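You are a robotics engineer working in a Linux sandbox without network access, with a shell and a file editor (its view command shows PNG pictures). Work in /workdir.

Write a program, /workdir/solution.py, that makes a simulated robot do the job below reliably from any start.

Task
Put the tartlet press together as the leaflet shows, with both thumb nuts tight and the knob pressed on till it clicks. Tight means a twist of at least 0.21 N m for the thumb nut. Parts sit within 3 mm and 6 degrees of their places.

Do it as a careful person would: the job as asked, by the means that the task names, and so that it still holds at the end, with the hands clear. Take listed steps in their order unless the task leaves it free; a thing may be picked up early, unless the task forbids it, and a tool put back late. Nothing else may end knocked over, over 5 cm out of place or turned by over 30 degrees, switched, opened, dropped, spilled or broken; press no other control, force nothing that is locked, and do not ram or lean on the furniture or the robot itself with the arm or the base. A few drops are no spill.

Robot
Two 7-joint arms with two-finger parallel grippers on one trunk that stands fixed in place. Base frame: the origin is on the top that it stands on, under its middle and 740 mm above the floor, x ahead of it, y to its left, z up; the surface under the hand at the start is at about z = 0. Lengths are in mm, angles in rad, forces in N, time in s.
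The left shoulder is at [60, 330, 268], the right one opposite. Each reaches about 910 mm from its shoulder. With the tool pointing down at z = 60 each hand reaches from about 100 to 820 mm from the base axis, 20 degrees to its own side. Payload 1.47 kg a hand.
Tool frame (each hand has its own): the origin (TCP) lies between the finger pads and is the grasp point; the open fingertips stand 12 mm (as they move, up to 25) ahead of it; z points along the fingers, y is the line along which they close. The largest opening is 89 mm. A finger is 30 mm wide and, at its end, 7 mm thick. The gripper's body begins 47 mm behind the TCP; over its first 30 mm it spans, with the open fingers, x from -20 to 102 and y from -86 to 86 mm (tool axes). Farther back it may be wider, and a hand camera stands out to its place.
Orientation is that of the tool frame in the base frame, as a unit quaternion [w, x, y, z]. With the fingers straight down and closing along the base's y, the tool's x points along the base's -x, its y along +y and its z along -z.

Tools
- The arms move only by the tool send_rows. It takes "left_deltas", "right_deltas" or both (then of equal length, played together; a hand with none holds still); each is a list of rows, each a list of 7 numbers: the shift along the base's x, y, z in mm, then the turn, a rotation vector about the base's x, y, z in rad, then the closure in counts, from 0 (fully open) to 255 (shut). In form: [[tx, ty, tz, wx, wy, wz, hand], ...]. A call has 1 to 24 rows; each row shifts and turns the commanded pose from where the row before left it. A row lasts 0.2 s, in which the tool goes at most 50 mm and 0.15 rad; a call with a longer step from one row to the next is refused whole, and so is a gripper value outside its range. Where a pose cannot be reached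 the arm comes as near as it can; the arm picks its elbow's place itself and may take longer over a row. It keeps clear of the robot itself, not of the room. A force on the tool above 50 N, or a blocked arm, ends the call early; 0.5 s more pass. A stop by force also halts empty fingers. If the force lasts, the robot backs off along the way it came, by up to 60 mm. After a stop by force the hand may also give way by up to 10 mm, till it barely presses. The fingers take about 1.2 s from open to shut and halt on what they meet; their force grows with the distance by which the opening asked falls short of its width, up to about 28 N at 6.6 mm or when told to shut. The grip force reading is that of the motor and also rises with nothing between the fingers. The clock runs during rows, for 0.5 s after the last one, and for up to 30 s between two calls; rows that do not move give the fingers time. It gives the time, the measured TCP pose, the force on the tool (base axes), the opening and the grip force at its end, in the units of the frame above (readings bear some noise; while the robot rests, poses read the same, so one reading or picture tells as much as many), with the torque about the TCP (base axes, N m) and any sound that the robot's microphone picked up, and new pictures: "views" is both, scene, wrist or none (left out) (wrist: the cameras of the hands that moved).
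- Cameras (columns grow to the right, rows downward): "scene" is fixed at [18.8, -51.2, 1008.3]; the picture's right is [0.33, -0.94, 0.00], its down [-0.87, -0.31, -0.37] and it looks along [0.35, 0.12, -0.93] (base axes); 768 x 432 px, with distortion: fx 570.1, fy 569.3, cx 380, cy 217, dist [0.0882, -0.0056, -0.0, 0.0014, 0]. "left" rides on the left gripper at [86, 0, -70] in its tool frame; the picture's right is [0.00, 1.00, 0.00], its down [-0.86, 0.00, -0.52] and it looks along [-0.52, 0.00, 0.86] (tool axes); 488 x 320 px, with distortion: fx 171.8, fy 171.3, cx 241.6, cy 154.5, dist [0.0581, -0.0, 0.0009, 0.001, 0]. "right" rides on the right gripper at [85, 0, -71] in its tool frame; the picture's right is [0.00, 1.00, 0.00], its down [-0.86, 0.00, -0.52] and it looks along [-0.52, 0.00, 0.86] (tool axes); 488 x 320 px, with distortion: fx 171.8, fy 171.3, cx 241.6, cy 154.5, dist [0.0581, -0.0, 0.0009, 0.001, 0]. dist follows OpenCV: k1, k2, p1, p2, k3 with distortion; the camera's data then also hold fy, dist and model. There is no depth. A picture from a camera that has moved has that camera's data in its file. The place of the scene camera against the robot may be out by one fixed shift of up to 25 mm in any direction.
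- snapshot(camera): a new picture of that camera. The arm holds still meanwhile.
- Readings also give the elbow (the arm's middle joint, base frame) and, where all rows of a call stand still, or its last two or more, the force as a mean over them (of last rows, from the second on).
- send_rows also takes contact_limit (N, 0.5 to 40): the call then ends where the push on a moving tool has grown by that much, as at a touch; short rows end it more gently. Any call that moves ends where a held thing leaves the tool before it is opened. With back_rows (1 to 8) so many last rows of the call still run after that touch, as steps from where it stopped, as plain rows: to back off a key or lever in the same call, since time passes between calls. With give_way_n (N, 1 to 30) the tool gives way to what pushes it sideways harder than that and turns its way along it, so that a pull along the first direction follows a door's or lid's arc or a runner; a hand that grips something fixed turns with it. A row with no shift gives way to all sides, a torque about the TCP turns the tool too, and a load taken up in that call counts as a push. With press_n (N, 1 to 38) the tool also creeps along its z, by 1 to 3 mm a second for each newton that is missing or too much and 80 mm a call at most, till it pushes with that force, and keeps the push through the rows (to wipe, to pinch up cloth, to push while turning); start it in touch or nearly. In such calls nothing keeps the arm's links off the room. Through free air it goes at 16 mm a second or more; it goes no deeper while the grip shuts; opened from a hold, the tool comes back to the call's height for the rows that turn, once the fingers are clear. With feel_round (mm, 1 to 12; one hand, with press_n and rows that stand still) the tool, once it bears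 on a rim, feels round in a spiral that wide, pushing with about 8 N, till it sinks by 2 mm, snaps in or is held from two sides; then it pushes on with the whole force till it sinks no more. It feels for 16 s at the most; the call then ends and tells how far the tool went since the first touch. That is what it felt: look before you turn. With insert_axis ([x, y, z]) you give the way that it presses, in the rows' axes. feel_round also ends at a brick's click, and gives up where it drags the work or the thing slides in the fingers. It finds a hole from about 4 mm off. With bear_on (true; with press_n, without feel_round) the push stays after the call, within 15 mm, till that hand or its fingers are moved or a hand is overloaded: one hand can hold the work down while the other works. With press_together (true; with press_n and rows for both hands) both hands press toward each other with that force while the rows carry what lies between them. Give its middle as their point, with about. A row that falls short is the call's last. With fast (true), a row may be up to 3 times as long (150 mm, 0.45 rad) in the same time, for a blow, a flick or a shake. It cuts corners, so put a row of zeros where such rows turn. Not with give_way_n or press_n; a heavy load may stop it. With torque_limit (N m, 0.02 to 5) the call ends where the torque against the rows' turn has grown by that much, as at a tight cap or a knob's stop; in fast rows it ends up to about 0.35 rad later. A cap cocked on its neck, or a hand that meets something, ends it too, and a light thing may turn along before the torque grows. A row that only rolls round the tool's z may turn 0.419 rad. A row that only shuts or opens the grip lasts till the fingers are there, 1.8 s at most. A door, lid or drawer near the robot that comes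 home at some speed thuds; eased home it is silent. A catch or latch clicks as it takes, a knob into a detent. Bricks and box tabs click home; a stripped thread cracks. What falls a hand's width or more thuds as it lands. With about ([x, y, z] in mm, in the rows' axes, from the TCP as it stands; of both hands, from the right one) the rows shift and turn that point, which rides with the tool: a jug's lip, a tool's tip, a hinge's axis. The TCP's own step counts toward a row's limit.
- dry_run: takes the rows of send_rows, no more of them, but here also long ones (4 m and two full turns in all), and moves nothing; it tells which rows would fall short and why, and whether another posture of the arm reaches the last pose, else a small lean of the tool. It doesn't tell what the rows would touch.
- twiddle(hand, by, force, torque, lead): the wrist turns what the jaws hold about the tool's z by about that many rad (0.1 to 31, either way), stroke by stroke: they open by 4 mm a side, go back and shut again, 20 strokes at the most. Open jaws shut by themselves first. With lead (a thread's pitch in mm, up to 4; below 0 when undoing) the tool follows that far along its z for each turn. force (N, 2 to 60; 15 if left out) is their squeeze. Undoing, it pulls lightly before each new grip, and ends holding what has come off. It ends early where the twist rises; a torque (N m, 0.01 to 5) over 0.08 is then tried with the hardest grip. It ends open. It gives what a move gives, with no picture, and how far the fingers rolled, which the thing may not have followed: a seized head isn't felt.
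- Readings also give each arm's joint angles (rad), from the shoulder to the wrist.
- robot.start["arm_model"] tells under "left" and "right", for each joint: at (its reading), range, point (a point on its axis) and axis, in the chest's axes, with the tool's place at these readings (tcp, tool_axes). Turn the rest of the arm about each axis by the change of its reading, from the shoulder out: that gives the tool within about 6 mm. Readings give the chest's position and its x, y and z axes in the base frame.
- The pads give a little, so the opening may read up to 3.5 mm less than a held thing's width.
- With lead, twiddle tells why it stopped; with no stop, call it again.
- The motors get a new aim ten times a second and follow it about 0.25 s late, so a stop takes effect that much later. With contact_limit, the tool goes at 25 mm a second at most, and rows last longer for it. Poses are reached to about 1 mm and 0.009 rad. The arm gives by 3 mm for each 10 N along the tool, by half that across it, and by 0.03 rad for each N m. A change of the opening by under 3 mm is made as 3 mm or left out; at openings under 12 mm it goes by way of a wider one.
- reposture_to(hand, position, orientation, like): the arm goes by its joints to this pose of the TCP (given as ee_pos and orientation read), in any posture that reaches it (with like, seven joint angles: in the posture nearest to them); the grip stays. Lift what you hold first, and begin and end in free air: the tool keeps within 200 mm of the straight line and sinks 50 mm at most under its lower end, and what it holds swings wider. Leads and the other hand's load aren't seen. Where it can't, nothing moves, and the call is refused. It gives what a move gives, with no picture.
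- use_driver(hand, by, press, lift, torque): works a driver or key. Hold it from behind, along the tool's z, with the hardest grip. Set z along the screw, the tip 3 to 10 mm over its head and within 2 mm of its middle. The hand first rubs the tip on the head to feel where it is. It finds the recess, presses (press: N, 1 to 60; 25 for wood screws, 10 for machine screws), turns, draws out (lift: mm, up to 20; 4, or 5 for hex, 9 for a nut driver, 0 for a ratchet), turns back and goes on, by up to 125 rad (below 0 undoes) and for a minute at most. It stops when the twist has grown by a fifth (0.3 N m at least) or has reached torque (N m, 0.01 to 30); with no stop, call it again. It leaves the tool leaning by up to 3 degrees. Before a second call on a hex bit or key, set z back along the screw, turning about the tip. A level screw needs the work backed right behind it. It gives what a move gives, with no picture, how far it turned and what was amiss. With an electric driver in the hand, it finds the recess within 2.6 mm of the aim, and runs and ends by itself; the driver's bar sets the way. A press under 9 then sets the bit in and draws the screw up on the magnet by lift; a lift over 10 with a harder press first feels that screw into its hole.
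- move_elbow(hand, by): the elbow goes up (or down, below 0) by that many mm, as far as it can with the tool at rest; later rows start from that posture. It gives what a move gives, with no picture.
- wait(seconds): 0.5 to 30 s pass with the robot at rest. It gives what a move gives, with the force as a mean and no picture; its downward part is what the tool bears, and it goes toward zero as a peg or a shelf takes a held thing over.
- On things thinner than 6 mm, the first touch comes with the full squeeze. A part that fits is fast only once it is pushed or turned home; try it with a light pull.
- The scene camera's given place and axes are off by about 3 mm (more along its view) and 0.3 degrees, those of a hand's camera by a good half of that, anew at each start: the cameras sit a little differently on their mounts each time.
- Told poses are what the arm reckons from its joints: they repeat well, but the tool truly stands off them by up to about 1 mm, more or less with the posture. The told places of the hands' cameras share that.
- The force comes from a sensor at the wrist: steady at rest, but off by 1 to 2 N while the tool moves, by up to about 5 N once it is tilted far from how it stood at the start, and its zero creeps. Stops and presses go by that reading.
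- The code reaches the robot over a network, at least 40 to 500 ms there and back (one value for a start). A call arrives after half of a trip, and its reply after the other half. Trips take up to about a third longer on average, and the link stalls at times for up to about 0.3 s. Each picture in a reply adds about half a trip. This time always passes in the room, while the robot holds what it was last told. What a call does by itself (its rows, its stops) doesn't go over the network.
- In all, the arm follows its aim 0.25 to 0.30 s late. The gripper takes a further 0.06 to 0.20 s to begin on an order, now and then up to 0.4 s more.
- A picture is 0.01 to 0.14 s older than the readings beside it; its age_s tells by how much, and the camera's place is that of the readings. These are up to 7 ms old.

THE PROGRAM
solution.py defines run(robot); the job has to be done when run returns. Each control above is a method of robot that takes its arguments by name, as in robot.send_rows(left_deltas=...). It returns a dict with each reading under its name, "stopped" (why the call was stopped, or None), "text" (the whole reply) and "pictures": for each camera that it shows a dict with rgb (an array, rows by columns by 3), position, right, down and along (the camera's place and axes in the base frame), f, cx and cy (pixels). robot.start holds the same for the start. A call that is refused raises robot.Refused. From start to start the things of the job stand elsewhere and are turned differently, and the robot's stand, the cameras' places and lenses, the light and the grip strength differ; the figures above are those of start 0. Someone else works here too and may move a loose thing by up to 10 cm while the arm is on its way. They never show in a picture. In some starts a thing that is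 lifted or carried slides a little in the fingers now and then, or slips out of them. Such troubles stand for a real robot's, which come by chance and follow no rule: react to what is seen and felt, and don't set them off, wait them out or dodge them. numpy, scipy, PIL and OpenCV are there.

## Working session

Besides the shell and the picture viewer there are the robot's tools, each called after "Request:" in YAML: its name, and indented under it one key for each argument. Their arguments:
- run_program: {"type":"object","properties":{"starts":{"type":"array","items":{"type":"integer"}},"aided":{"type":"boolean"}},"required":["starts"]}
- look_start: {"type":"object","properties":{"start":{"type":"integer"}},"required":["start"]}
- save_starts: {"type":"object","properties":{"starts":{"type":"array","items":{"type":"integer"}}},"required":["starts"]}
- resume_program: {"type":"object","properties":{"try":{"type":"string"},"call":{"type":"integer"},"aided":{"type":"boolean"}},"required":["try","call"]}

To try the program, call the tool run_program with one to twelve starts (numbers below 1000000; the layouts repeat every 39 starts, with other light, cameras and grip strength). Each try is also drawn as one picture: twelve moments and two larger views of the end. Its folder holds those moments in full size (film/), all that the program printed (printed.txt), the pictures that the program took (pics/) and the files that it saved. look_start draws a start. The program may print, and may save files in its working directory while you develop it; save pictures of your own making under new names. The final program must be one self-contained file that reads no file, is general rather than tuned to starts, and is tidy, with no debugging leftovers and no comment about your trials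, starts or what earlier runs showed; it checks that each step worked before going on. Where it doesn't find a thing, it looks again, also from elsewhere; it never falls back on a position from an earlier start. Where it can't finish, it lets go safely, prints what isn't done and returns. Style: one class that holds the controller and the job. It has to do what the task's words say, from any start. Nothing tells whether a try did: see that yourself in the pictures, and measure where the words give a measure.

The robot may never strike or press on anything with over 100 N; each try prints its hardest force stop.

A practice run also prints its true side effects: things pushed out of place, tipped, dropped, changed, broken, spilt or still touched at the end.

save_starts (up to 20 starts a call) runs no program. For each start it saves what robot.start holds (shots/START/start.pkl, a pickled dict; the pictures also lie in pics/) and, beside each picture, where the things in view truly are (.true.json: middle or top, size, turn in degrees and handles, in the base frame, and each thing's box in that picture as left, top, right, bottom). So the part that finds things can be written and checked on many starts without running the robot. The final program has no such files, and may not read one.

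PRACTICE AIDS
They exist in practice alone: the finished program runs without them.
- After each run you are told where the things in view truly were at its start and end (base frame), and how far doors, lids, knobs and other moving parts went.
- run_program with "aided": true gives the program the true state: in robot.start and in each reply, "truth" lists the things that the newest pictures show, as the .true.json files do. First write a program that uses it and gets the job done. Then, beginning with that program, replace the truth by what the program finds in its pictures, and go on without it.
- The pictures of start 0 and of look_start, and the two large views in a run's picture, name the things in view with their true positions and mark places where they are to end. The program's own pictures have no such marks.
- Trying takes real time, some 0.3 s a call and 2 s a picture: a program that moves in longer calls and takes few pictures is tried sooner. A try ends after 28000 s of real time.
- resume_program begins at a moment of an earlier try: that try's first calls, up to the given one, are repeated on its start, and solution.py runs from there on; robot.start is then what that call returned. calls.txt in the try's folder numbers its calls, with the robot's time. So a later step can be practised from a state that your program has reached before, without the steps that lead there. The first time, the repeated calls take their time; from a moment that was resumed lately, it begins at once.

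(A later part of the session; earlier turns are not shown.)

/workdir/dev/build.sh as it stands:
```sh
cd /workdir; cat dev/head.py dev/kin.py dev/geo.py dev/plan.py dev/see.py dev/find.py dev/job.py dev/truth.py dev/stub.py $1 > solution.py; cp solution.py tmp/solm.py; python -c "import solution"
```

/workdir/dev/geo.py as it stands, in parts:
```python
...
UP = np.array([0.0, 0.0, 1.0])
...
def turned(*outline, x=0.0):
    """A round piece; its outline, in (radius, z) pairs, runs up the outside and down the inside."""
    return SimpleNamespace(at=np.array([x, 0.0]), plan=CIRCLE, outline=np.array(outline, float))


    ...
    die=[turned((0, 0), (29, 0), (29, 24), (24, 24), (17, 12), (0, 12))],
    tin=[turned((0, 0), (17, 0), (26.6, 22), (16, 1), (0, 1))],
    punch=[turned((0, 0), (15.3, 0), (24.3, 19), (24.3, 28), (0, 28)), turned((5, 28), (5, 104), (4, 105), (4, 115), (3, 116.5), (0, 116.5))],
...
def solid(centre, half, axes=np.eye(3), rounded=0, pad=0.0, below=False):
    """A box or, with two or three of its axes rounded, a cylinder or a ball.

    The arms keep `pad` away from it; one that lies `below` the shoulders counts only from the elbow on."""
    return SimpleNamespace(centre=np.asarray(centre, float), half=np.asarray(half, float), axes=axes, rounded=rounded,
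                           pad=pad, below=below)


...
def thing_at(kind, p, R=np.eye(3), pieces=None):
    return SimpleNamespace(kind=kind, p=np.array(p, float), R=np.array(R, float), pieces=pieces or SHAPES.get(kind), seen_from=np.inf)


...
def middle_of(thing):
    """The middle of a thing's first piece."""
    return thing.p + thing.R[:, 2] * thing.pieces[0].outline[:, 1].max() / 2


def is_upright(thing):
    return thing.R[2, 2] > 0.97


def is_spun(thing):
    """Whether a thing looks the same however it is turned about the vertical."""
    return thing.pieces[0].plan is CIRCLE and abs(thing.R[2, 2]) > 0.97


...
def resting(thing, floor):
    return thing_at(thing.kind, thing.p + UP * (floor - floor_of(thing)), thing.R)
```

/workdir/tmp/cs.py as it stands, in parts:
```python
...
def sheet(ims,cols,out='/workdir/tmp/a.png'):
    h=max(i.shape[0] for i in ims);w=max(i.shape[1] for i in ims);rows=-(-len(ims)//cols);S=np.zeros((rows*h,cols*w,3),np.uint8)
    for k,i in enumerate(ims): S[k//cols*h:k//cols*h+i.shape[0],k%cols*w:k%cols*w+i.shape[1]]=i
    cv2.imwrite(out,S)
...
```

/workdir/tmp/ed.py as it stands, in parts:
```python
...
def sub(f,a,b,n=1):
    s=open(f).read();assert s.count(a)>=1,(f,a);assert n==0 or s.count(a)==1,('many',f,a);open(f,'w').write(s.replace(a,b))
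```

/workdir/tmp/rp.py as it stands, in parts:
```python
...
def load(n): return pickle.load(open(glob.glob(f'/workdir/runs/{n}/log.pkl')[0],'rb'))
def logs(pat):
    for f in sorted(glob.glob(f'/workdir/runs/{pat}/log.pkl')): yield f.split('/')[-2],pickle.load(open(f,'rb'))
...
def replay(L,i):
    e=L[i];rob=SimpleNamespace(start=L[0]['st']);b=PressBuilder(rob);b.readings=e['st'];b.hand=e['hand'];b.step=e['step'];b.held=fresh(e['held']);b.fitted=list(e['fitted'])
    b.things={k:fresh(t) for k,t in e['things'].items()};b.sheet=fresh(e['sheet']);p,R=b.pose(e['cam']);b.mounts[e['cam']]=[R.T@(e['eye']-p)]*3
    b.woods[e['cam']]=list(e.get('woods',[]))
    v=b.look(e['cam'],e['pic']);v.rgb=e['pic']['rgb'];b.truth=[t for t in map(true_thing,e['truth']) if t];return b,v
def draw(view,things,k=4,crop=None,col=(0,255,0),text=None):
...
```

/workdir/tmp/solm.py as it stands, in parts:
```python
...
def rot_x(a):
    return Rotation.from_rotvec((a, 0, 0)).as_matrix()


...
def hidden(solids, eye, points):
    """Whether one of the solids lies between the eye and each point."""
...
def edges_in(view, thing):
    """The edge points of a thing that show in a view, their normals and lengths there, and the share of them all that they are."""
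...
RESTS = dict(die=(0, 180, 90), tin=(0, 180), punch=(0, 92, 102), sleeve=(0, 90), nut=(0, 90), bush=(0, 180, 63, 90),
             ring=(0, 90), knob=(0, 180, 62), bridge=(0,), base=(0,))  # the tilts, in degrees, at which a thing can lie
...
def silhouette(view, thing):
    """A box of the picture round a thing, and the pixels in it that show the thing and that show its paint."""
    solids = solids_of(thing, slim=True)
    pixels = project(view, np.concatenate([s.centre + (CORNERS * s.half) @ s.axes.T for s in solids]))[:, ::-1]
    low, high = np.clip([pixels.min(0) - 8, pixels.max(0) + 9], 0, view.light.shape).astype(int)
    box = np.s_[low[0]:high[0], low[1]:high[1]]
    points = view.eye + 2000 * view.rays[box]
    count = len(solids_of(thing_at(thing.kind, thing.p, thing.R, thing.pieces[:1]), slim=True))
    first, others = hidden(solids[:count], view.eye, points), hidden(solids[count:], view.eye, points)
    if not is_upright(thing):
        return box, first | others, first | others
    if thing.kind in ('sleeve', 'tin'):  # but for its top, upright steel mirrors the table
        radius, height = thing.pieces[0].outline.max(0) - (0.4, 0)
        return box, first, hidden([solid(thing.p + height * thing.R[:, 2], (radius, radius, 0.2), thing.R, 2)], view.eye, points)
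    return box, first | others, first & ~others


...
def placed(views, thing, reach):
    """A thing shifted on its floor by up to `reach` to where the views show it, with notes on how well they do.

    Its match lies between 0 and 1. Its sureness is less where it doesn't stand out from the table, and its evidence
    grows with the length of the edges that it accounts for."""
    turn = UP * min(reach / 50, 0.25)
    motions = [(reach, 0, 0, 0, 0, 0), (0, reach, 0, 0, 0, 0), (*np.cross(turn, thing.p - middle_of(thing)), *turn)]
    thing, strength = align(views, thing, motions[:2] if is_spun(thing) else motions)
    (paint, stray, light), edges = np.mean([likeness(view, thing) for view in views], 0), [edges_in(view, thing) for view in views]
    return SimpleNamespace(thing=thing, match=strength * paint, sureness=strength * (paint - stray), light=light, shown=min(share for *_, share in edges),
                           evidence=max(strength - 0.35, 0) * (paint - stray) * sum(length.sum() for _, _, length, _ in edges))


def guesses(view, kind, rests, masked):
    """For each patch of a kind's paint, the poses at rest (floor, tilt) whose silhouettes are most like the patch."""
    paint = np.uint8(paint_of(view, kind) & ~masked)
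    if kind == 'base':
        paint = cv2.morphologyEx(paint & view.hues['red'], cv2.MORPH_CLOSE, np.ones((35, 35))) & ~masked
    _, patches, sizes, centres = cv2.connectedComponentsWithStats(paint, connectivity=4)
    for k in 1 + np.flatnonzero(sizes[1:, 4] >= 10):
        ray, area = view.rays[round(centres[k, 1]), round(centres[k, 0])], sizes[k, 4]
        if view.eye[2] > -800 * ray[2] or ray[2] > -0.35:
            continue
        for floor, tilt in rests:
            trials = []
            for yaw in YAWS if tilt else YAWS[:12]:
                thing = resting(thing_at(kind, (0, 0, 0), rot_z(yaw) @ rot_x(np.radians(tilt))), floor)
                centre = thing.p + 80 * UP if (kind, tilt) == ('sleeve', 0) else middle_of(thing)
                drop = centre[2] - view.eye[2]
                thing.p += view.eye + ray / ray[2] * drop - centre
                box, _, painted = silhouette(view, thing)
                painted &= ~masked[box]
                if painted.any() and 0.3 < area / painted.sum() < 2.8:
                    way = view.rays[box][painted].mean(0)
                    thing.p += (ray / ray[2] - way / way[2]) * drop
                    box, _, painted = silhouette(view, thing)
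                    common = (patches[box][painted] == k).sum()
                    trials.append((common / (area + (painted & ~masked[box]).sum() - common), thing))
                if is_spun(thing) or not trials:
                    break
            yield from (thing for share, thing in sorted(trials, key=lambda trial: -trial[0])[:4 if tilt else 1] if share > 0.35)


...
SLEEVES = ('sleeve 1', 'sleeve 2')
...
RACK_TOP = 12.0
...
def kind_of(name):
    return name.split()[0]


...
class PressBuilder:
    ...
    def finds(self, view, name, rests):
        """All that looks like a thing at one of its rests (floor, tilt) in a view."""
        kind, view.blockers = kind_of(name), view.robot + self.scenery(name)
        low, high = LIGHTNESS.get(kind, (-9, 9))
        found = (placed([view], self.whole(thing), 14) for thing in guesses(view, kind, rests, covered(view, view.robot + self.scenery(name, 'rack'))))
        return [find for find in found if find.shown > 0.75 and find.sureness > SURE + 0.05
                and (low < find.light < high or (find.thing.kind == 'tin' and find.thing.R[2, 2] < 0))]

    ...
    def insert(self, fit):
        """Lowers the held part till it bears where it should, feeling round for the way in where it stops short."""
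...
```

```bash
cd /workdir && cat dev/truth.py dev/stub.py dev/x_drop.py dev/show.sh; cat tmp/ed.py tmp/rp.py tmp/sm.py tmp/e10.py; ls runs | head -100; df -h /workdir | tail -1
```

```text
NAMES={'tartlet press base':'base','press die':'die','fluted tartlet tin':'tin','press punch':'punch','spacer sleeve':'sleeve','press bridge':'bridge','guide bush':'bush','stop ring':'ring','thumb nut':'nut','palm knob':'knob','leaflet':'leaflet','peg rack':'rack'}
def true_thing(t):
    k=NAMES.get(t['name'])
    if k is None: return None
    R=rot_z(np.radians(t['yaw']));p=np.array([*t['centre'][:2],t['foot_top_z'][0]],float)
    if k=='leaflet': p=p-R[:,1]*96.5
    th=thing_at(k,p,R);th.tilt=t['tilt'];th.centre=np.array(t['centre']);return th


import pickle,time
MODE=dict(survey=False)
class Aided(PressBuilder):
    def __init__(s,robot):
        super().__init__(robot);s.log=[];s.t0=time.time();s.c0=time.process_time();s.truth=[];s.stack=[]
    def say(s,*a): print(f"[{s.readings['clock']:.0f}|{time.process_time()-s.c0:.0f}]",*a,flush=True,file=open('notes.txt','a'))
    def command(s,control,**k):
        if time.time()-s.t0>3300: raise SystemError('too long')
        try: return super().command(control,**k)
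        except s.robot.Refused as e: s.say('REFUSED',e,k.get('hand'),s.reading('joint angles',k.get('hand')).round(2).tolist(),np.round(k.get('like',0),2).tolist());raise
        finally:
            r=s.readings;extra={a:b for a,b in r.items() if not(a.startswith(('left','right','chest')) or a in('truth','text','pictures','clock','stopped','arm_model','stops so far'))}
            opt={a:b for a,b in k.items() if a in('contact_limit','press_n','feel_round','torque_limit')}
            if (opt and 'torque_limit' not in opt) or extra or r['stopped']: s.say('   ',opt,s.reading('ee_pos'),'F',s.reading('contact_force'),'w',s.reading('gripper_width'),(r['stopped'] or '')[:110],extra or '')
    def reposture(s,hand,q):
        s.trace.append(link_frames(hand,np.linspace(s.reading('joint angles',hand),q,8))[7][0]);ok=super().reposture(hand,q);d=np.abs(s.reading('joint angles',hand)-q).max()
        if d>.15: s.say('posture off',hand,round(d,2),q.round(2),s.reading('joint angles',hand))
        return ok
    def go_to_start_of(s,plans):
        p=super().go_to_start_of(plans)
        if not p: s.say('NO WAY',len(plans));return p
        s.say('plan',p.hand,p.p.round(),'yaw',round(heading(p.R[:,0]),2),'lean',round(np.arcsin(p.R[2,0]),2),'rise',round(p.rise),'cost',round(p.cost,1));return p
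    def travel(s,hand,goal):
        s.trace=[];ok=super().travel(hand,goal)
        if s.held and hand==s.hand and s.trace:
            P=np.vstack(s.trace);d=cdist(P[:,:2],TABLE[s.bare][:,:2]).min(1).max()
            if P[:,2].max()>380 or d>70: s.say('CARRY top',P[:,2].max().round(),'off table',d.round(),'length',norm(np.diff(P,axis=0),axis=1).sum().round())
        return ok
    def look(s,hand=None,picture=None):
        hand=hand or s.hand;r=s.robot.start
        if picture is None: r=s.robot.snapshot(camera=hand);picture=r['pictures'][hand]
        s.truth=[t for t in map(true_thing,r.get('truth',[])) if t];cp=lambda t:t and thing_at(t.kind,t.p,t.R)
        e=dict(tag='/'.join(s.stack),cam=hand,pic=picture,truth=r.get('truth',[]),st={k:v for k,v in s.readings.items() if k not in('pictures','truth','text','arm_model')},held=cp(s.held),hand=s.hand,fitted=list(s.fitted),things={k:cp(v) for k,v in s.things.items()},sheet=cp(s.sheet),step=s.step)
        e['woods']=list(s.woods[hand]);s.log.append(e);before=s.held
        v=super().look(hand,picture);e['eye']=v.eye
        if s.held:
            t=s.near(s.in_hand());d=t and s.pose()[1].T@(s.mid(s.in_hand())-t.centre)
            if s.held is not before or t and norm(d)>2.5: s.say(f'HELD #{len(s.log)-1}',s.held.kind,'moved' if s.held is not before else 'kept',(s.held.p-before.p).round(1),'tilt',round(np.degrees(np.arccos(s.in_hand().R[2,2]))),'| err',t and d.round(1),'true tilt',t and t.tilt)
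        return v
    def mid(s,t): return t.p+t.R[:,2]*{'base':POST_TOP,'punch':116.5,'rack':12}.get(t.kind,t.pieces[0].outline[:,1].max())/2
    def near(s,t): return min([u for u in s.truth if u.kind==t.kind],key=lambda u:norm(u.centre-s.mid(t)),default=None)
    def err(s,t):
        u=s.near(t)
        if not u: return '?'
        d=(s.mid(t)-u.centre)[:2].round(1).tolist();tl=round(np.degrees(np.arccos(min(1,t.R[2,2]))))
        return f'{d}'+(f' yaw {np.degrees(wrap(heading(t.R[:,0])-heading(u.R[:,0]),np.pi)):.1f}' if t.kind in('base','bridge','rack') else '')+(f' tilt {tl}/{u.tilt}' if tl or u.tilt else '')
    def note(s,name,thing,view):
        old=s.things.get(name);super().note(name,thing,view);u=s.near(thing)
        if old and norm(old.p-thing.p)>9 or s.truth and (not u or norm((s.mid(thing)-u.centre)[:2])>8): s.say(f'NOTE #{len(s.log)-1}',name,old and old.p.round(),'->',thing.p.round(),'err',s.err(thing))
    def check(s,name,view,planned):
        super().check(name,view,planned)
        s.say(f'  check #{len(s.log)-1}',name,'z',round(s.pose()[0][2]),'err',s.err(s.things[name]),'' if s.things[name] is not planned else 'NOT UPDATED')
    def is_home(s,name,view):
        ok=super().is_home(name,view);f=placed([view],s.on_press(name),3)
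        s.say(f'HOME #{len(s.log)-1}',name,ok,round(f.sureness,2),'shown',round(f.shown,2),'true',(lambda u:u and (u.centre-s.mid(s.on_press(name))).round(1))(s.near(s.on_press(name))));return ok
    def survey(s):
        try: super().survey()
        finally:
            T=[t for e in s.log for t in map(true_thing,e['truth']) if t];s.truth=T
            lf=[t for t in T if t.kind=='leaflet']
            s.say('SURVEY views',len(s.log),'sheet',s.sheet and lf and ((s.sheet.p-lf[0].p).round()[:2],round(np.degrees(wrap(heading(s.sheet.R[:,0])-heading(lf[0].R[:,0]))))),'missing',[n for n in(*SOUGHT,'rack') if n not in s.things],
                  'errs',{n:(lambda u:u and round(norm((s.mid(t)-u.centre)[:2]),1))(s.near(t)) for n,t in s.things.items()})
        if MODE['survey']: raise SystemError('survey only')
    def save(s): pickle.dump(s.log,open('log.pkl','wb'))
def _wrap(n):
    f=getattr(Aided,n)
    def g(s,*a,**k):
        s.stack.append(n)
        if n!='survey': s.say('>>',n,*[x for x in a if isinstance(x,str)])
        try: return f(s,*a,**k)
        except RuntimeError as e:
            if len(s.stack)==1: s.say('TROUBLE',n,e)
            raise
        finally: s.stack.pop()
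    setattr(Aided,n,g)
for _n in('survey','search','take','fit','set_down','fasten_again','withdraw'): _wrap(_n)
def run(robot):
    b=Aided(robot)
    try: b.run()
    except SystemError as e: b.say('GAVE UP',e)
    except Exception:
        import traceback;b.say('CRASH',traceback.format_exc())
    finally: b.save();b.say('end',b.fitted)


class Dropper(Aided):
    def run(s):
        s.survey();rnd=np.random.default_rng(int(abs(s.things['base'].p[0])*7));names=['die','tin','punch','sleeve 1','bridge','nut 1','bush','ring','knob'];rnd.shuffle(names)
        for name in names:
            s.step,s.troubles,s.lost=name,0,set();t0=s.readings['clock']
            try:
                s.take(name)
                for spot in s.free_spots(110)[:30][rnd.permutation(30)]:
                    R=pointing_down(YAWS,rnd.choice([0,.3,.6,-.3,.9]));p=np.tile(spot+UP*rnd.uniform(150,240),(24,1))
                    if s.go_to_start_of(approaches(s.hand,p,R,60,s.obstacles(s.hand,other_parked=True),0,0)): break
                s.held=None;s.grip(OPEN);s.robot.wait(seconds=1.5);s.look();s.lost.add(name)
                s.say('DROPPED',name,[(t.centre.round().tolist(),t.tilt) for t in s.truth if t.kind==kind_of(name)])
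            except (RuntimeError,s.robot.Refused) as e:
                s.say('SKIP',name,e);s.get_clear()
                if not s.lost: continue
            clear=True;n=0
            for _ in range(30):
                try:
                    if not clear: clear=True;s.get_clear()
                    if s.held and abs(lean_for(s.held))<=.2:
                        s.look();t=s.near(s.in_hand());s.say('RESULT',name,'held; true tilt',t and t.tilt,'after',round(s.readings['clock']-t0),'s, troubles',s.troubles);s.set_down(name);break
                    s.advance(name)
                except (RuntimeError,s.robot.Refused) as e:
                    s.troubles+=1;clear=False
                    if s.troubles>5: s.say('RESULT',name,'FAILED',e);break
            else: s.say('RESULT',name,'FAILED endless')
            s.get_clear()
            if s.held: s.let_go()
            s.save()
Aided0,Aided=Aided,Dropper
f=$1/notes.txt; [ -f $f ] || f=$1/printed.txt
sed -e "s/{'stopped in row.*//" -e 's/stopped in row \([0-9]*\) ([a-z]* hand): the force on the tool changed.*/TOUCH@\1/' -e 's/stopped in row \([0-9]*\) ([a-z]* hand): the torque grew.*/TWIST@\1/' -e "s/'//g" -e 's/  */ /g' -e 's/torque_limit/tq/;s/contact_limit/cl/;s/press_n/pn/' $f | cut -c1-170
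g='dev/geo.py';j='dev/job.py';f='dev/find.py';k='dev/kin.py';se='dev/see.py';pl='dev/plan.py';st='dev/stub.py'
def sub(f,a,b,n=1):
    s=open(f).read();assert s.count(a)>=1,(f,a);assert n==0 or s.count(a)==1,('many',f,a);open(f,'w').write(s.replace(a,b))
import os;os.environ['OMP_NUM_THREADS']=os.environ['OPENBLAS_NUM_THREADS']='1'
import sys,pickle,glob,time;sys.path[:0]=['/workdir/tmp']
from solm import *
from cs import sheet,lab
np.set_printoptions(suppress=True,precision=2,linewidth=200)
def load(n): return pickle.load(open(glob.glob(f'/workdir/runs/{n}/log.pkl')[0],'rb'))
def logs(pat):
    for f in sorted(glob.glob(f'/workdir/runs/{pat}/log.pkl')): yield f.split('/')[-2],pickle.load(open(f,'rb'))
def fresh(t): return t and thing_at(t.kind,t.p,t.R)
def replay(L,i):
    e=L[i];rob=SimpleNamespace(start=L[0]['st']);b=PressBuilder(rob);b.readings=e['st'];b.hand=e['hand'];b.step=e['step'];b.held=fresh(e['held']);b.fitted=list(e['fitted'])
    b.things={k:fresh(t) for k,t in e['things'].items()};b.sheet=fresh(e['sheet']);p,R=b.pose(e['cam']);b.mounts[e['cam']]=[R.T@(e['eye']-p)]*3
    b.woods[e['cam']]=list(e.get('woods',[]))
    v=b.look(e['cam'],e['pic']);v.rgb=e['pic']['rgb'];b.truth=[t for t in map(true_thing,e['truth']) if t];return b,v
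def draw(view,things,k=4,crop=None,col=(0,255,0),text=None):
    im=cv2.resize(view.rgb[:,:,::-1],None,fx=k,fy=k,interpolation=cv2.INTER_CUBIC);Q=[]
    for t in things:
        P=edges_in(view,t)[0];q=(project(view,P)+.5)*k;Q.append(q)
        for a in q: cv2.circle(im,(int(a[0]),int(a[1])),1,col,-1)
    if crop:
        q=np.vstack(Q) if Q else [];m=((q.min(0)+q.max(0))/2).astype(int) if len(q) else np.array([244*k,160*k]);w=max(crop//2,int(np.ptp(q,axis=0).max()*.7)) if len(q) else crop
        im=cv2.copyMakeBorder(im,w,w,w,w,0)[m[1]:m[1]+2*w,m[0]:m[0]+2*w];im=cv2.resize(im,(2*crop,2*crop),interpolation=cv2.INTER_AREA)
    im=np.ascontiguousarray(im)
    if text: cv2.putText(im,text,(3,13),0,.45,(255,255,0),1)
    return im
import sys,re,glob,collections,numpy as np
D=collections.defaultdict(list);H=collections.defaultdict(list)
for f in sorted(glob.glob(f'/workdir/runs/{sys.argv[1]}/notes.txt')):
    n=f.split('/')[-2];T=open(f).read().splitlines();last=None
    for a,b in zip(T,T[1:]+['']):
        m=re.search(r'check #(\d+) (\w+)( \d)? z (\d+) err \[(.*?), (.*?)\]',a)
        if m: last=(m[2],np.hypot(float(m[5]),float(m[6])),n,m[1])
        if last and (re.search('>> fit',a) and last[0]!='base' or 'contact_limit' in a and last[0]=='base'): D[last[0]].append(last[1:]);last=None
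        m=re.search(r'HOME #(\d+) (\w+)( \d)? (\w+) (\S+) shown (\S+) true (.*)',a)
        if m:
            tr=None if m[7]=='None' else np.abs(np.array(m[7].strip('[]').split(),float)).max()<4;H[m[2],tr].append(float(m[5]))
            if (m[4]=='True')!=bool(tr): print(n,a)
        if 'SURVEY' in a: print(n,re.sub(r'np.float64|array','',a).split('errs')[0],'max err',max([float(x) for x in re.findall(r'float64\((.*?)\)',a.split('errs')[1])]+[0]),'None' in a.split('errs')[1])
        if 'CRASH' in a or 'GAVE' in a: print(n,a)
for k,v in D.items(): a=np.array([x[0] for x in v]);print(k,len(a),'median',np.median(a).round(1),'worst',[(round(float(x[0]),1),x[1][4:],x[2]) for x in sorted(v)[::-1][:3]])
print({k:(min(v) if k[1] else max(v)) for k,v in sorted(H.items(),key=str)})
from rp import *
tl=lambda t:round(np.degrees(np.arccos(np.clip(t.R[2,2],-1,1))))
def go(n,I):
    L=load(n);V=[];F=[]
    for i in I:
        b,v=replay(L,i);name=b.step;rests=[(f,t) for t in RESTS[kind_of(name)] for f in {0,RACK_TOP*(name in SLEEVES)}];f=b.finds(v,name,rests);V.append(v);F+=f
        print(n,i,name,[(tl(x.thing),round(float(x.sureness),2),round(x.evidence)) for x in f],[(t.centre.round(),t.tilt) for t in b.truth if t.kind==kind_of(name)])
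    print('   both:',sorted({(round(x.evidence),tl(x.thing),round(float(x.sureness),2)) for x in(placed(V[-2:],x.thing,14) for x in F)})[::-1])
if __name__=='__main__':
    for n,I in eval(sys.argv[1]): go(n,I)
003_start0
004_start0
005_start22
006_start22
007_start0
007_start22
007_start4
008_start12
008_start14
008_start18
008_start2
008_start21
008_start26
008_start27
008_start29
008_start31
008_start36
008_start7
008_start9
009_start36
010_start1
010_start3
010_start6
010_start8
011_start13
011_start17
011_start18
011_start2
011_start21
011_start26
011_start29
011_start30
011_start36
011_start8
012_start18
013_start18
013_start21
013_start29
014_start0
014_start22
015_start0
015_start22
015_start26
015_start27
015_start29
015_start30
015_start31
015_start36
015_start8
015_start9
016_start40
016_start43
016_start45
016_start49
016_start52
016_start56
016_start59
016_start63
/dev/vda        252G  5.2G   77G   7% /
```

```bash
cd /workdir && grep -h -E "DROPPED|RESULT" runs/016_start*/notes.txt | cut -c1-130 | head -150; grep -n -E "DROPPED die|DROPPED tin" runs/016_start*/notes.txt | cut -c1-150
```

```text
[73|18] DROPPED punch [([262.0, -284.0, 58.0], 0)]
[122|30] RESULT punch held; true tilt 0 after 86 s, troubles 0
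[171|37] DROPPED ring [([-112.0, -194.0, 5.0], 180)]
[267|64] RESULT ring held; true tilt 180 after 130 s, troubles 0
[315|69] DROPPED die [([270.0, -340.0, 12.0], 0)]
[355|75] RESULT die held; true tilt 0 after 70 s, troubles 0
[406|81] DROPPED bush [([740.0, 340.0, 12.0], 0)]
[450|92] RESULT bush held; true tilt 0 after 79 s, troubles 0
[502|99] DROPPED knob [([-258.0, 75.0, 18.0], 180)]
[696|137] RESULT knob held; true tilt 0 after 229 s, troubles 0
[740|143] DROPPED sleeve 1 [([574.0, 438.0, 52.0], 0), ([792.0, 322.0, 10.0], 90)]
[1624|361] RESULT sleeve 1 held; true tilt 180 after 915 s, troubles 1
[1688|370] DROPPED bridge [([-67.0, 150.0, 8.0], 0)]
[1748|377] RESULT bridge held; true tilt 0 after 108 s, troubles 0
[1819|391] DROPPED nut 1 [([236.0, 278.0, 14.0], 90), ([145.0, 145.0, 7.0], 0)]
[1924|408] RESULT nut 1 held; true tilt 180 after 144 s, troubles 0
[1969|415] DROPPED tin []
[2384|469] RESULT tin FAILED the fingers did not close on the part
[71|17] DROPPED sleeve 1 [([381.0, -161.0, 10.0], 90), ([230.0, 434.0, 52.0], 0)]
[177|33] RESULT sleeve 1 held; true tilt 180 after 146 s, troubles 0
[223|40] DROPPED nut 1 [([365.0, -249.0, 7.0], 0), ([296.0, 16.0, 7.0], 0)]
[265|47] RESULT nut 1 held; true tilt 0 after 75 s, troubles 0
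[313|52] DROPPED bush [([594.0, -51.0, 12.0], 180)]
[480|88] RESULT bush held; true tilt 0 after 197 s, troubles 0
[530|93] DROPPED tin [([661.0, -155.0, 11.0], 180)]
[928|143] RESULT tin FAILED the tin is not where it was
[976|147] DROPPED die [([405.0, -291.0, 12.0], 0)]
[1026|154] RESULT die held; true tilt 0 after 96 s, troubles 0
[1071|161] DROPPED knob [([355.0, -284.0, 18.0], 0)]
[1128|173] RESULT knob held; true tilt 0 after 87 s, troubles 0
[1172|178] DROPPED punch [([354.0, -339.0, 20.0], 95)]
[1276|205] RESULT punch held; true tilt 0 after 135 s, troubles 0
[1314|210] DROPPED bridge [([387.0, -380.0, 8.0], 0)]
[1381|219] RESULT bridge held; true tilt 0 after 93 s, troubles 1
[1428|225] DROPPED ring [([244.0, -402.0, 5.0], 0)]
[1473|230] RESULT ring held; true tilt 0 after 76 s, troubles 0
[115|33] DROPPED nut 1 [([546.0, -307.0, 7.0], 0), ([308.0, -571.0, 7.0], 0)]
[158|42] RESULT nut 1 held; true tilt 0 after 78 s, troubles 0
[216|49] DROPPED bridge [([-236.0, 58.0, 8.0], 0)]
[338|80] RESULT bridge held; true tilt 0 after 162 s, troubles 0
[418|94] DROPPED ring [([286.0, 461.0, 5.0], 180)]
[522|114] RESULT ring held; true tilt 180 after 134 s, troubles 0
[571|120] DROPPED die [([-131.0, -140.0, 12.0], 0)]
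[669|147] RESULT die held; true tilt 0 after 135 s, troubles 0
[720|154] DROPPED bush [([198.0, -501.0, 12.0], 180)]
[932|203] RESULT bush held; true tilt 0 after 246 s, troubles 0
[985|210] DROPPED tin [([-196.0, 17.0, 11.0], 0)]
[1065|232] RESULT tin held; true tilt 1 after 120 s, troubles 0
[1134|243] DROPPED punch [([261.0, -478.0, 58.0], 0)]
[1176|254] RESULT punch held; true tilt 0 after 72 s, troubles 0
[1225|260] DROPPED sleeve 1 [([58.0, -93.0, 52.0], 0), ([-70.0, 151.0, 40.0], 0)]
[1287|269] RESULT sleeve 1 held; true tilt 0 after 99 s, troubles 0
[70|19] DROPPED bush [([582.0, -95.0, 12.0], 180)]
[246|60] RESULT bush held; true tilt 0 after 206 s, troubles 0
[568|108] RESULT die held; true tilt 0 after 309 s, troubles 0
[622|115] DROPPED sleeve 1 [([645.0, -240.0, 10.0], 90), ([304.0, 301.0, 52.0], 0)]
[852|158] RESULT sleeve 1 held; true tilt 1 after 270 s, troubles 1
[906|164] DROPPED tin [([550.0, -221.0, 11.0], 0)]
[955|170] RESULT tin held; true tilt 0 after 89 s, troubles 0
[998|176] DROPPED knob [([780.0, -486.0, 19.0], 145)]
[2140|347] RESULT knob FAILED the knob was not found
[2245|356] RESULT bridge held; true tilt 0 after 105 s, troubles 1
[2291|362] DROPPED ring [([344.0, -475.0, 12.0], 90)]
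[2374|376] RESULT ring held; true tilt 180 after 111 s, troubles 1
[2428|382] DROPPED punch [([639.0, -250.0, 20.0], 95)]
[2591|414] RESULT punch held; true tilt 0 after 199 s, troubles 0
[2633|421] DROPPED nut 1 [([644.0, -341.0, 7.0], 0), ([229.0, -26.0, 7.0], 0)]
[2672|428] RESULT nut 1 held; true tilt 0 after 70 s, troubles 0
[113|33] DROPPED ring []
[1369|226] RESULT ring FAILED the ring was not found
[1396|230] DROPPED tin [([293.0, 350.0, 11.0], 0)]
[1435|235] RESULT tin held; true tilt 0 after 66 s, troubles 0
[1583|259] RESULT sleeve 1 held; true tilt 0 after 133 s, troubles 0
[1626|265] DROPPED punch [([645.0, -238.0, 58.0], 0)]
[1667|273] RESULT punch held; true tilt 0 after 72 s, troubles 0
[1708|280] DROPPED nut 1 [([239.0, -252.0, 7.0], 0), ([425.0, 421.0, 7.0], 0)]
[1759|288] RESULT nut 1 held; true tilt 0 after 79 s, troubles 0
[1816|293] DROPPED knob [([324.0, 477.0, 19.0], 65)]
[1914|310] RESULT knob held; true tilt 0 after 140 s, troubles 0
[1951|315] DROPPED die [([489.0, 291.0, 12.0], 180)]
[2103|336] RESULT die held; true tilt 0 after 178 s, troubles 0
[2147|340] DROPPED bridge [([244.0, 312.0, 8.0], 0)]
[2188|345] RESULT bridge held; true tilt 0 after 73 s, troubles 0
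[2232|351] DROPPED bush [([199.0, -389.0, 12.0], 180)]
[2429|395] RESULT bush held; true tilt 0 after 227 s, troubles 1
[70|17] DROPPED ring [([602.0, -116.0, 5.0], 0)]
[119|24] RESULT ring held; true tilt 0 after 87 s, troubles 0
[170|29] DROPPED tin [([482.0, -303.0, 11.0], 180)]
[896|127] RESULT tin FAILED the tin is not where it was
[942|132] DROPPED punch [([268.0, 546.0, 20.0], 95)]
[1054|157] RESULT punch held; true tilt 0 after 155 s, troubles 1
[1103|165] DROPPED nut 1 [([205.0, 1.0, 7.0], 0), ([430.0, -513.0, 14.0], 90)]
[1219|184] RESULT nut 1 held; true tilt 0 after 150 s, troubles 0
[1272|192] DROPPED knob [([13.0, 670.0, 19.0], 65)]
[1402|213] RESULT knob held; true tilt 0 after 164 s, troubles 0
[1453|220] DROPPED bush [([425.0, -407.0, 12.0], 180)]
[1702|265] RESULT bush held; true tilt 0 after 286 s, troubles 1
[1754|268] DROPPED bridge [([247.0, -335.0, 8.0], 180)]
[1798|273] RESULT bridge held; true tilt 180 after 77 s, troubles 0
[1852|277] DROPPED die []
[1891|283] RESULT die held; true tilt None after 78 s, troubles 0
[1953|287] DROPPED sleeve 1 []
[1996|293] RESULT sleeve 1 held; true tilt None after 86 s, troubles 0
[80|21] DROPPED die [([456.0, -215.0, 12.0], 180)]
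[126|27] RESULT die held; true tilt 180 after 80 s, troubles 0
[175|35] DROPPED knob []
[304|56] RESULT knob held; true tilt None after 162 s, troubles 0
[361|62] DROPPED sleeve 1 []
[465|79] RESULT sleeve 1 held; true tilt None after 147 s, troubles 0
[507|85] DROPPED ring []
[555|92] RESULT ring held; true tilt None after 75 s, troubles 0
[608|98] DROPPED nut 1 []
[693|115] RESULT nut 1 held; true tilt None after 121 s, troubles 0
[738|123] DROPPED punch []
[1365|259] RESULT punch FAILED endless
[1404|262] DROPPED bridge []
[1447|267] RESULT bridge held; true tilt None after 80 s, troubles 0
[1493|271] DROPPED bush []
[1672|303] RESULT bush held; true tilt None after 210 s, troubles 0
[1730|307] DROPPED tin []
[2246|355] RESULT tin FAILED the tin was not found
[69|16] DROPPED bush [([546.0, 30.0, 12.0], 180)]
[252|55] RESULT bush held; true tilt 0 after 220 s, troubles 0
[303|61] DROPPED sleeve 1 [([273.0, 596.0, 52.0], 0), ([230.0, -156.0, 10.0], 90)]
[411|77] RESULT sleeve 1 held; true tilt 180 after 144 s, troubles 0
[463|82] DROPPED die []
[502|88] RESULT die held; true tilt None after 75 s, troubles 0
[550|93] DROPPED knob []
[742|130] RESULT knob held; true tilt None after 225 s, troubles 0
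[796|135] DROPPED tin []
[1262|186] RESULT tin FAILED no hand reaches the part
[1303|191] DROPPED punch []
[1440|214] RESULT punch held; true tilt None after 174 s, troubles 0
[1486|220] DROPPED ring []
[1552|226] RESULT ring held; true tilt None after 99 s, troubles 0
[1599|229] DROPPED bridge []
[1641|233] RESULT bridge held; true tilt None after 71 s, troubles 0
[1688|239] DROPPED nut 1 []
[1800|254] RESULT nut 1 held; true tilt None after 144 s, troubles 0
runs/016_start40/notes.txt:63:[315|69] DROPPED die [([270.0, -340.0, 12.0], 0)]
runs/016_start40/notes.txt:427:[1969|415] DROPPED tin []
runs/016_start43/notes.txt:132:[530|93] DROPPED tin [([661.0, -155.0, 11.0], 180)]
runs/016_start43/notes.txt:267:[976|147] DROPPED die [([405.0, -291.0, 12.0], 0)]
runs/016_start45/notes.txt:119:[571|120] DROPPED die [([-131.0, -140.0, 12.0], 0)]
runs/016_start45/notes.txt:212:[985|210] DROPPED tin [([-196.0, 17.0, 11.0], 0)]
runs/016_start49/notes.txt:245:[906|164] DROPPED tin [([550.0, -221.0, 11.0], 0)]
runs/016_start52/notes.txt:383:[1396|230] DROPPED tin [([293.0, 350.0, 11.0], 0)]
runs/016_start52/notes.txt:543:[1951|315] DROPPED die [([489.0, 291.0, 12.0], 180)]
runs/016_start56/notes.txt:37:[170|29] DROPPED tin [([482.0, -303.0, 11.0], 180)]
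runs/016_start56/notes.txt:450:[1852|277] DROPPED die []
runs/016_start59/notes.txt:13:[80|21] DROPPED die [([456.0, -215.0, 12.0], 180)]
runs/016_start59/notes.txt:438:[1730|307] DROPPED tin []
runs/016_start63/notes.txt:111:[463|82] DROPPED die []
runs/016_start63/notes.txt:197:[796|135] DROPPED tin []
```

```bash
cd /workdir && sh dev/build.sh && sh dev/show.sh runs/016_start59 | sed -n 10,32p; sh dev/show.sh runs/016_start43 | sed -n 130,175p
```

```text
[65|20] check #11 die z 30 err [-0.2, -0.2] 
[78|20] plan left [452. -92. 172.] yaw -1.57 lean 0.9 rise 0 cost -1.2
[80|20] {} [451.9 -91.9 172.2] F [-0.2 -0.3 -0.6] w 88.8 {heard: thud}
[80|21] DROPPED die [([456.0, -215.0, 12.0], 180)]
[80|21] >> search die
[86|21] plan left [537. -89. 300.] yaw -1.91 lean 0.4 rise 0 cost -0.7
[87|21] HOME #13 die False 0.0 shown 0.0 true [ 119.2 -470.2 -21. ]
[90|22] plan left [ 514. -201. 190.] yaw -1.69 lean 0.4 rise 0 cost -0.8
[94|23] plan left [ 362. -170. 190.] yaw -1.66 lean 0.4 rise 0 cost -1.3
[95|24] NOTE #15 die [ 456. -216. 24.] -> [ 456. -216. 0.] err [-0.4, -1.1] tilt 0/180
[95|24] >> take die
[107|26] plan right [ 456. -216. 30.] yaw 1.31 lean 0.0 rise 190 cost 0.9
[108|26] check #16 die z 220 err [-2.9, -0.3] tilt 0/180 
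[113|27] check #17 die z 74 err [-0.9, -0.5] tilt 0/180 
[119|27] {cl: 4} [ 455.2 -216.7 30.1] F [ 0. 0.3 -0.1] w 75.9 
[119|27] check #18 die z 30 err [-0.3, -0.2] tilt 0/180 
[126|27] RESULT die held; true tilt 180 after 80 s, troubles 0
[126|27] >> set_down die
[131|29] plan right [308. 4. 30.] yaw 1.83 lean -0.0 rise 150 cost -1.2
[137|29] {cl: 3} [307.5 3.9 30.1] F [ 0.5 0.2 -0.2] w 58.0 TOUCH@10
[142|29] >> take knob
[150|33] plan right [202. 92. 38.] yaw 1.31 lean 0.0 rise 190 cost -0.5
[151|33] check #22 knob z 228 err ? 
[529|93] plan left [596. -92. 188.] yaw -1.05 lean 0.3 rise 0 cost -0.9
[530|93] {} [596. -91.6 188.1] F [ 0.8 -0.3 -0.1] w 88.9 {heard: thud}
[530|93] DROPPED tin [([661.0, -155.0, 11.0], 180)]
[530|93] >> search tin
[537|94] plan left [461. -34. 300.] yaw 0.8 lean 0.4 rise 0 cost -1.3
[538|94] HOME #75 tin False 0.0 shown 1.0 true [ 500.7 -277.1 -33. ]
[540|94] plan left [ 343. -121. 300.] yaw 0.52 lean 0.4 rise 0 cost -1.3
[541|95] HOME #76 tin False 0.0 shown 1.0 true [ 500.7 -277.1 -33. ]
[544|95] plan left [418. 157. 300.] yaw 0.25 lean 0.4 rise 0 cost -1.3
[546|96] HOME #77 tin False 0.0 shown 0.68 true [ 500.7 -277.1 -33. ]
[556|96] plan right [ 508. -408. 300.] yaw 1.3 lean 0.4 rise 0 cost -1.4
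[557|96] HOME #78 tin False 0.0 shown 0.0 true [ 500.7 -277.1 -33. ]
[564|97] plan right [231. -32. 300.] yaw -0.96 lean 0.4 rise 0 cost -1.3
[565|97] HOME #79 tin False 0.0 shown 1.0 true [ 500.7 -277.1 -33. ]
[572|97] plan right [ 323. -416. 300.] yaw 1.67 lean 0.4 rise 0 cost -1.2
[573|98] HOME #80 tin False 0.0 shown 0.0 true [ 500.7 -277.1 -33. ]
[578|98] plan right [ 563. -116. 190.] yaw 0.8 lean 0.4 rise 0 cost -1.3
[581|99] plan right [ 619. -284. 190.] yaw 0.87 lean 0.4 rise 0 cost -0.7
[585|100] plan right [ 504. -249. 190.] yaw 0.94 lean 0.4 rise 0 cost -1.2
[591|100] plan right [541. 26. 190.] yaw 0.2 lean 0.4 rise 0 cost -1.2
[594|101] plan right [ 548. -361. 190.] yaw -0.12 lean 0.4 rise 0 cost -1.4
[595|101] >> take tin
[600|102] plan right [ 655. -156. 29.] yaw 3.14 lean -0.58 rise 190 cost 23.1
[602|102] TROUBLE take the tin is not where it was
[604|102] >> search tin
[608|103] plan right [570. -38. 300.] yaw 0.27 lean 0.4 rise 0 cost -1.1
[609|103] HOME #87 tin False 0.0 shown 0.0 true [ 500.7 -277.1 -33. ]
[612|103] plan right [ 409. -107. 300.] yaw 1.01 lean 0.4 rise 0 cost -1.2
[613|104] HOME #88 tin False 0.0 shown 1.0 true [ 500.7 -277.1 -33. ]
[617|104] plan right [ 560. -470. 300.] yaw 1.27 lean 0.4 rise 0 cost -1.1
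[619|104] HOME #89 tin False 0.0 shown 0.0 true [ 500.7 -277.1 -33. ]
[625|105] plan right [315. -19. 300.] yaw -0.78 lean 0.4 rise 0 cost -1.3
[626|105] HOME #90 tin False 0.0 shown 1.0 true [ 500.7 -277.1 -33. ]
[629|105] plan right [ 241. -232. 300.] yaw -1.02 lean 0.4 rise 0 cost -0.9
[630|106] HOME #91 tin False 0.0 shown 0.0 true [ 500.7 -277.1 -33. ]
[633|106] posture off right 0.17 [ 0.81 0.09 -0.38 2.2 -0.25 0.51 0.6 ] [ 0.644 0.086 -0.216 2.19 -0.265 0.518 0.609]
[633|106] plan right [ 563. -118. 190.] yaw 0.03 lean 0.4 rise 0 cost -1.3
[636|107] plan right [ 500. -240. 190.] yaw -0.31 lean 0.4 rise 0 cost -1.2
[640|107] plan right [ 567. -369. 190.] yaw -0.04 lean 0.4 rise 0 cost -1.1
[640|108] >> take tin
[644|109] posture off right 0.19 [ 0.59 0.02 -0.52 2.23 -0.36 0.44 -0.74] [ 0.778 0.024 -0.714 2.238 -0.358 0.435 -0.74 ]
[648|109] plan right [ 657. -155. 29.] yaw 3.14 lean -0.58 rise 190 cost 23.0
[649|110] TROUBLE take the tin is not where it was
[651|110] >> search tin
[659|110] plan right [528. -90. 300.] yaw -1.26 lean 0.4 rise 0 cost -1.2
[660|110] HOME #96 tin False 0.0 shown 0.0 true [ 500.7 -277.1 -33. ]
```

```bash
cd /workdir/tmp && python e10.py "[('016_start59',[13,14,15])]" 2>&1 | cut -c1-300; cat > e11.py <<'E'
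from rp import *
ims=[]
for n,I in (('016_start59',[14,15,16,17]),('016_start43',[81,82,83,84,85,86]),('016_start56',None)):
    L=load(n)
    if I is None: I=[i for i,e in enumerate(L) if e['step']=='tin'][5:19:2]
    for i in I:
        b,v=replay(L,i);k=kind_of(b.step);T=[t for t in b.truth if t.kind==k]
        if not T: continue
        t=T[0];th=resting(thing_at(k,t.centre,rot_x(np.radians(t.tilt))),0)
        try: ims.append(draw(v,[th],crop=110,text=f'{n} {i}',col=(0,255,0)))
        except Exception as e: print(e)
sheet(ims,6)
E
python e11.py; cat cs.py
```

```text
016_start59 13 die [(0, 0.6, 62), (180, 0.67, 48)] [(array([ 456., -215.,   12.]), 180)]
016_start59 14 die [(0, 0.57, 65), (180, 0.7, 62)] [(array([ 456., -215.,   12.]), 180)]
016_start59 15 die [(0, 0.56, 68), (180, 0.69, 65)] [(array([ 456., -215.,   12.]), 180)]
   both: [(131, 0, 0.55), (130, 0, 0.55), (125, 180, 0.68), (124, 180, 0.68)]
import sys,pickle,cv2,numpy as np
def sheet(ims,cols,out='/workdir/tmp/a.png'):
    h=max(i.shape[0] for i in ims);w=max(i.shape[1] for i in ims);rows=-(-len(ims)//cols);S=np.zeros((rows*h,cols*w,3),np.uint8)
    for k,i in enumerate(ims): S[k//cols*h:k//cols*h+i.shape[0],k%cols*w:k%cols*w+i.shape[1]]=i
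    cv2.imwrite(out,S)
def lab(im,t):
    im=np.ascontiguousarray(im);cv2.putText(im,t,(3,13),0,.45,(0,0,0),3);cv2.putText(im,t,(3,13),0,.45,(0,255,255),1);return im
if __name__=='__main__':
    L=pickle.load(open(f'/workdir/runs/{sys.argv[1]}/log.pkl','rb'))
    if len(sys.argv)<3: print([(i,e['tag']) for i,e in enumerate(L)])
    else: sheet([lab(L[int(i)]['pic']['rgb'][:,:,::-1],i+' '+L[int(i)]['tag']) for i in sys.argv[3:]],int(sys.argv[2]))
```

View /workdir/tmp/a.png

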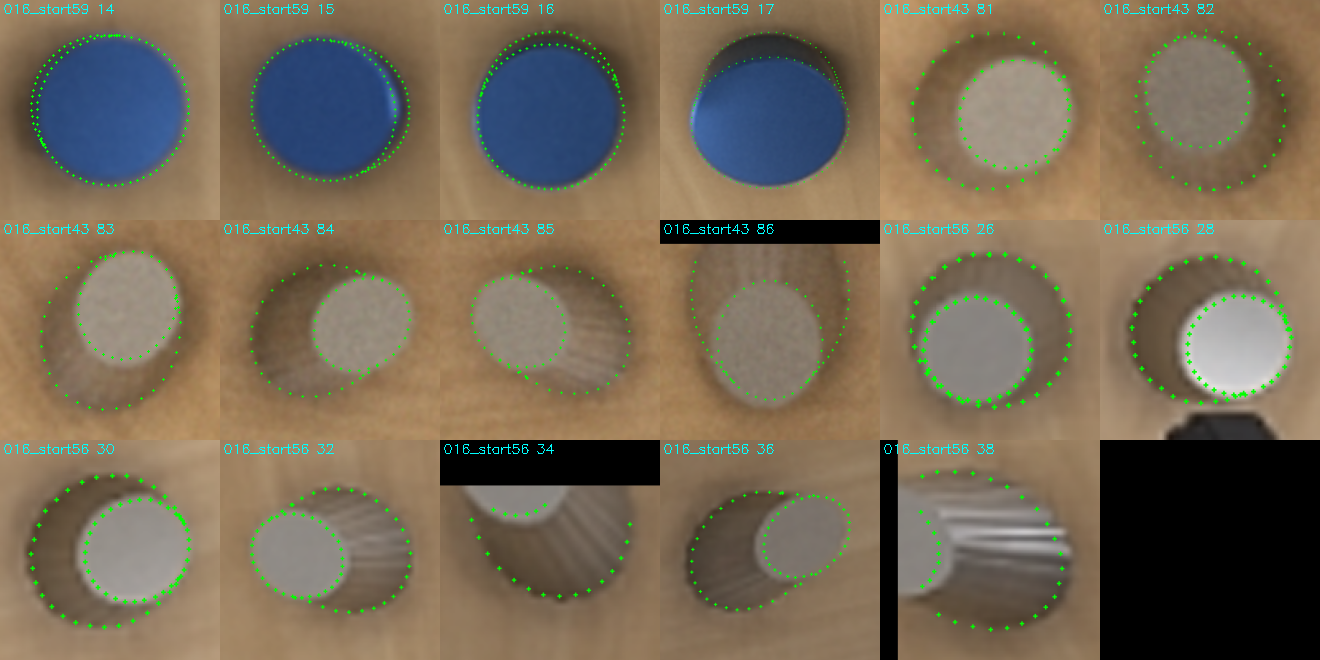

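```bash
cd /workdir && for f in runs/0{08,09,10,11,12,13,14,15}_start*; do n=$f/notes.txt; [ -f $n ] || n=$f/printed.txt; grep -H -B1 -E "slipped out" $n | grep -v "^--" | sed -e "s/'//g" -e 's/  */ /g' -e 's#runs/##;s#/notes.txt##;s#/printed.txt##' | cut -c1-170; done | head -70
```

```text
008_start31-[80|76] {} [189.9 256.1 190.6] F [-0.6 0. -0.2] T [ 0. -0.08 0. ] w 12.4 stopped in row 7 (left hand): the held thing left the tool; the commanded pose is now
008_start31:die: the part slipped out of the fingers
008_start31-[197|198] {} [261.7 381.1 257.4] F [-0.1 -0.7 0.1] T [ 0.1 -0.01 -0.01] w 0.0 stopped in row 7 (left hand): the held thing left the tool; the commanded pose i
008_start31:punch: the part slipped out of the fingers
008_start7-[175|196] {} [331.1 533.9 188.7] F [-0.2 0.1 0.3] T [ 0. -0.03 0. ] w 0.0 stopped in row 6 (left hand): the held thing left the tool; the commanded pose is now
008_start7:sleeve 1: the part slipped out of the fingers
014_start22-[67|17] {} [344.1 367.9 219.9] F [ 0.2 -0.2 0.1] w 0.0 stopped (left hand): the held thing left the tool; the commanded pose is now the measured one {heard: t
014_start22:[67|17] TROUBLE fit the part slipped out of the fingers
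015_start22-[105|22] {} [560. 339.8 163.5] F [ 0. 0. -0.3] w 48.7 stopped in row 6 (left hand): the held thing left the tool; the commanded pose is now the measured one {
015_start22:[105|22] TROUBLE take the part slipped out of the fingers
015_start29-[115|28] {} [428.2 250.5 260. ] F [-0.6 0. 1.9] w 34.0 stopped (left hand): the held thing left the tool; the commanded pose is now the measured one {heard: t
015_start29:[115|28] TROUBLE fit the part slipped out of the fingers
015_start31-[450|63] {} [157.9 -37.6 106.8] F [-0.1 0. -0.3] w 0.0 stopped in row 5 (left hand): the held thing left the tool; the commanded pose is now the measured one 
015_start31:[450|63] TROUBLE take the part slipped out of the fingers
015_start31-[737|102] {} [-264.1 -40.3 260.4] F [-1.6 -1.7 0.3] w 0.0 stopped (right hand): the held thing left the tool; the commanded pose is now the measured one {hear
015_start31:[737|102] TROUBLE fit the part slipped out of the fingers
015_start8-[231|36] {} [433.5 428.6 190.5] F [ 0. 0.1 -0.4] w 0.0 stopped in row 6 (left hand): the held thing left the tool; the commanded pose is now the measured one {
015_start8:[231|36] TROUBLE take the part slipped out of the fingers
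015_start8-[275|44] {} [433.4 428.8 258.4] F [-0.4 -0.3 -0.4] w 0.0 stopped in row 7 (left hand): the held thing left the tool; the commanded pose is now the measured one
015_start8:[275|44] TROUBLE take the part slipped out of the fingers
```

```bash
cd /workdir && python - <<'E'
import sys;sys.path.insert(0,'tmp')
from ed import *
sub(f,"""    if not is_upright(thing):
        return box, first | others, first | others
    if thing.kind in ('sleeve', 'tin'):  # but for its top, upright steel mirrors the table
        radius, height = thing.pieces[0].outline.max(0) - (0.4, 0)
        return box, first, hidden([solid(thing.p + height * thing.R[:, 2], (radius, radius, 0.2), thing.R, 2)], view.eye, points)
    return box, first | others, first & ~others
""","""    if thing.kind in ('sleeve', 'tin') and is_spun(thing):  # but for its top, standing steel mirrors the table
        outline = thing.pieces[0].outline
        radius, height = max(outline, key=lambda point: (point[1] * np.sign(thing.R[2, 2]), point[0])) - (0.4, 0)
        return box, first, hidden([solid(thing.p + height * thing.R[:, 2], (radius, radius, 0.2), thing.R, 2)], view.eye, points)
    return box, first | others, first & ~others if is_upright(thing) else first | others
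""")
sub(f,"""                centre = thing.p + 80 * UP if (kind, tilt) == ('sleeve', 0) else middle_of(thing)
""","""                centre = thing.p + 80 * UP if (kind, tilt) == ('sleeve', 0) else middle_of(thing)
""")
sub(f,"match=strength * paint,","strength=strength, match=strength * paint,")
sub(g,"tin=[turned((0, 0), (17, 0), (26.6, 22), (16, 1), (0, 1))]","tin=[turned((0, 0), (17.5, 0), (26.6, 22), (16.5, 1), (0, 1))]")
E
sh dev/build.sh; cd tmp; cat > e12.py <<'E'
from rp import *
tl=lambda t:round(np.degrees(np.arccos(np.clip(t.R[2,2],-1,1))))
out=[]
for n,L in logs(sys.argv[1]):
    ends=[i for i in range(len(L)-1) if L[i]['tag']=='search' and L[i+1]['tag']!='search']
    for end in ends:
        I=[i for i in range(end-2,end+1) if L[i]['tag']=='search'];V=[];F=[];T=[]
        for i in I:
            b,v=replay(L,i);name=b.step;rests=[(f,t) for t in RESTS[kind_of(name)] for f in {0,RACK_TOP*(name in SLEEVES)}];f=b.finds(v,name,rests)
            if f: V.append(v);F+=f
            T=[t for t in b.truth if t.kind==kind_of(name)] or T
        if not F or not T: continue
        P=[placed(V[-2:],x.thing,14) for x in F];P=[(x.strength,x.sureness,sum(edges_in(v,x.thing)[2].sum() for v in V[-2:]),tl(x.thing),min(T,key=lambda t:norm(t.centre[:2]-middle_of(x.thing)[:2])).tilt,x.light) for x in P]
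        out.append((n,end,name,P))
pickle.dump(out,open(sys.argv[2],'wb'))
E
(timeout 570 python e12.py '016_start4*' s1.pkl & timeout 570 python e12.py '016_start[56]*' s2.pkl; wait); ls -la s1.pkl s2.pkl
```

```text
-rw-r--r-- 1 agent agent 78301 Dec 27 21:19 s1.pkl
-rw-r--r-- 1 agent agent 46977 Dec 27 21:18 s2.pkl
```

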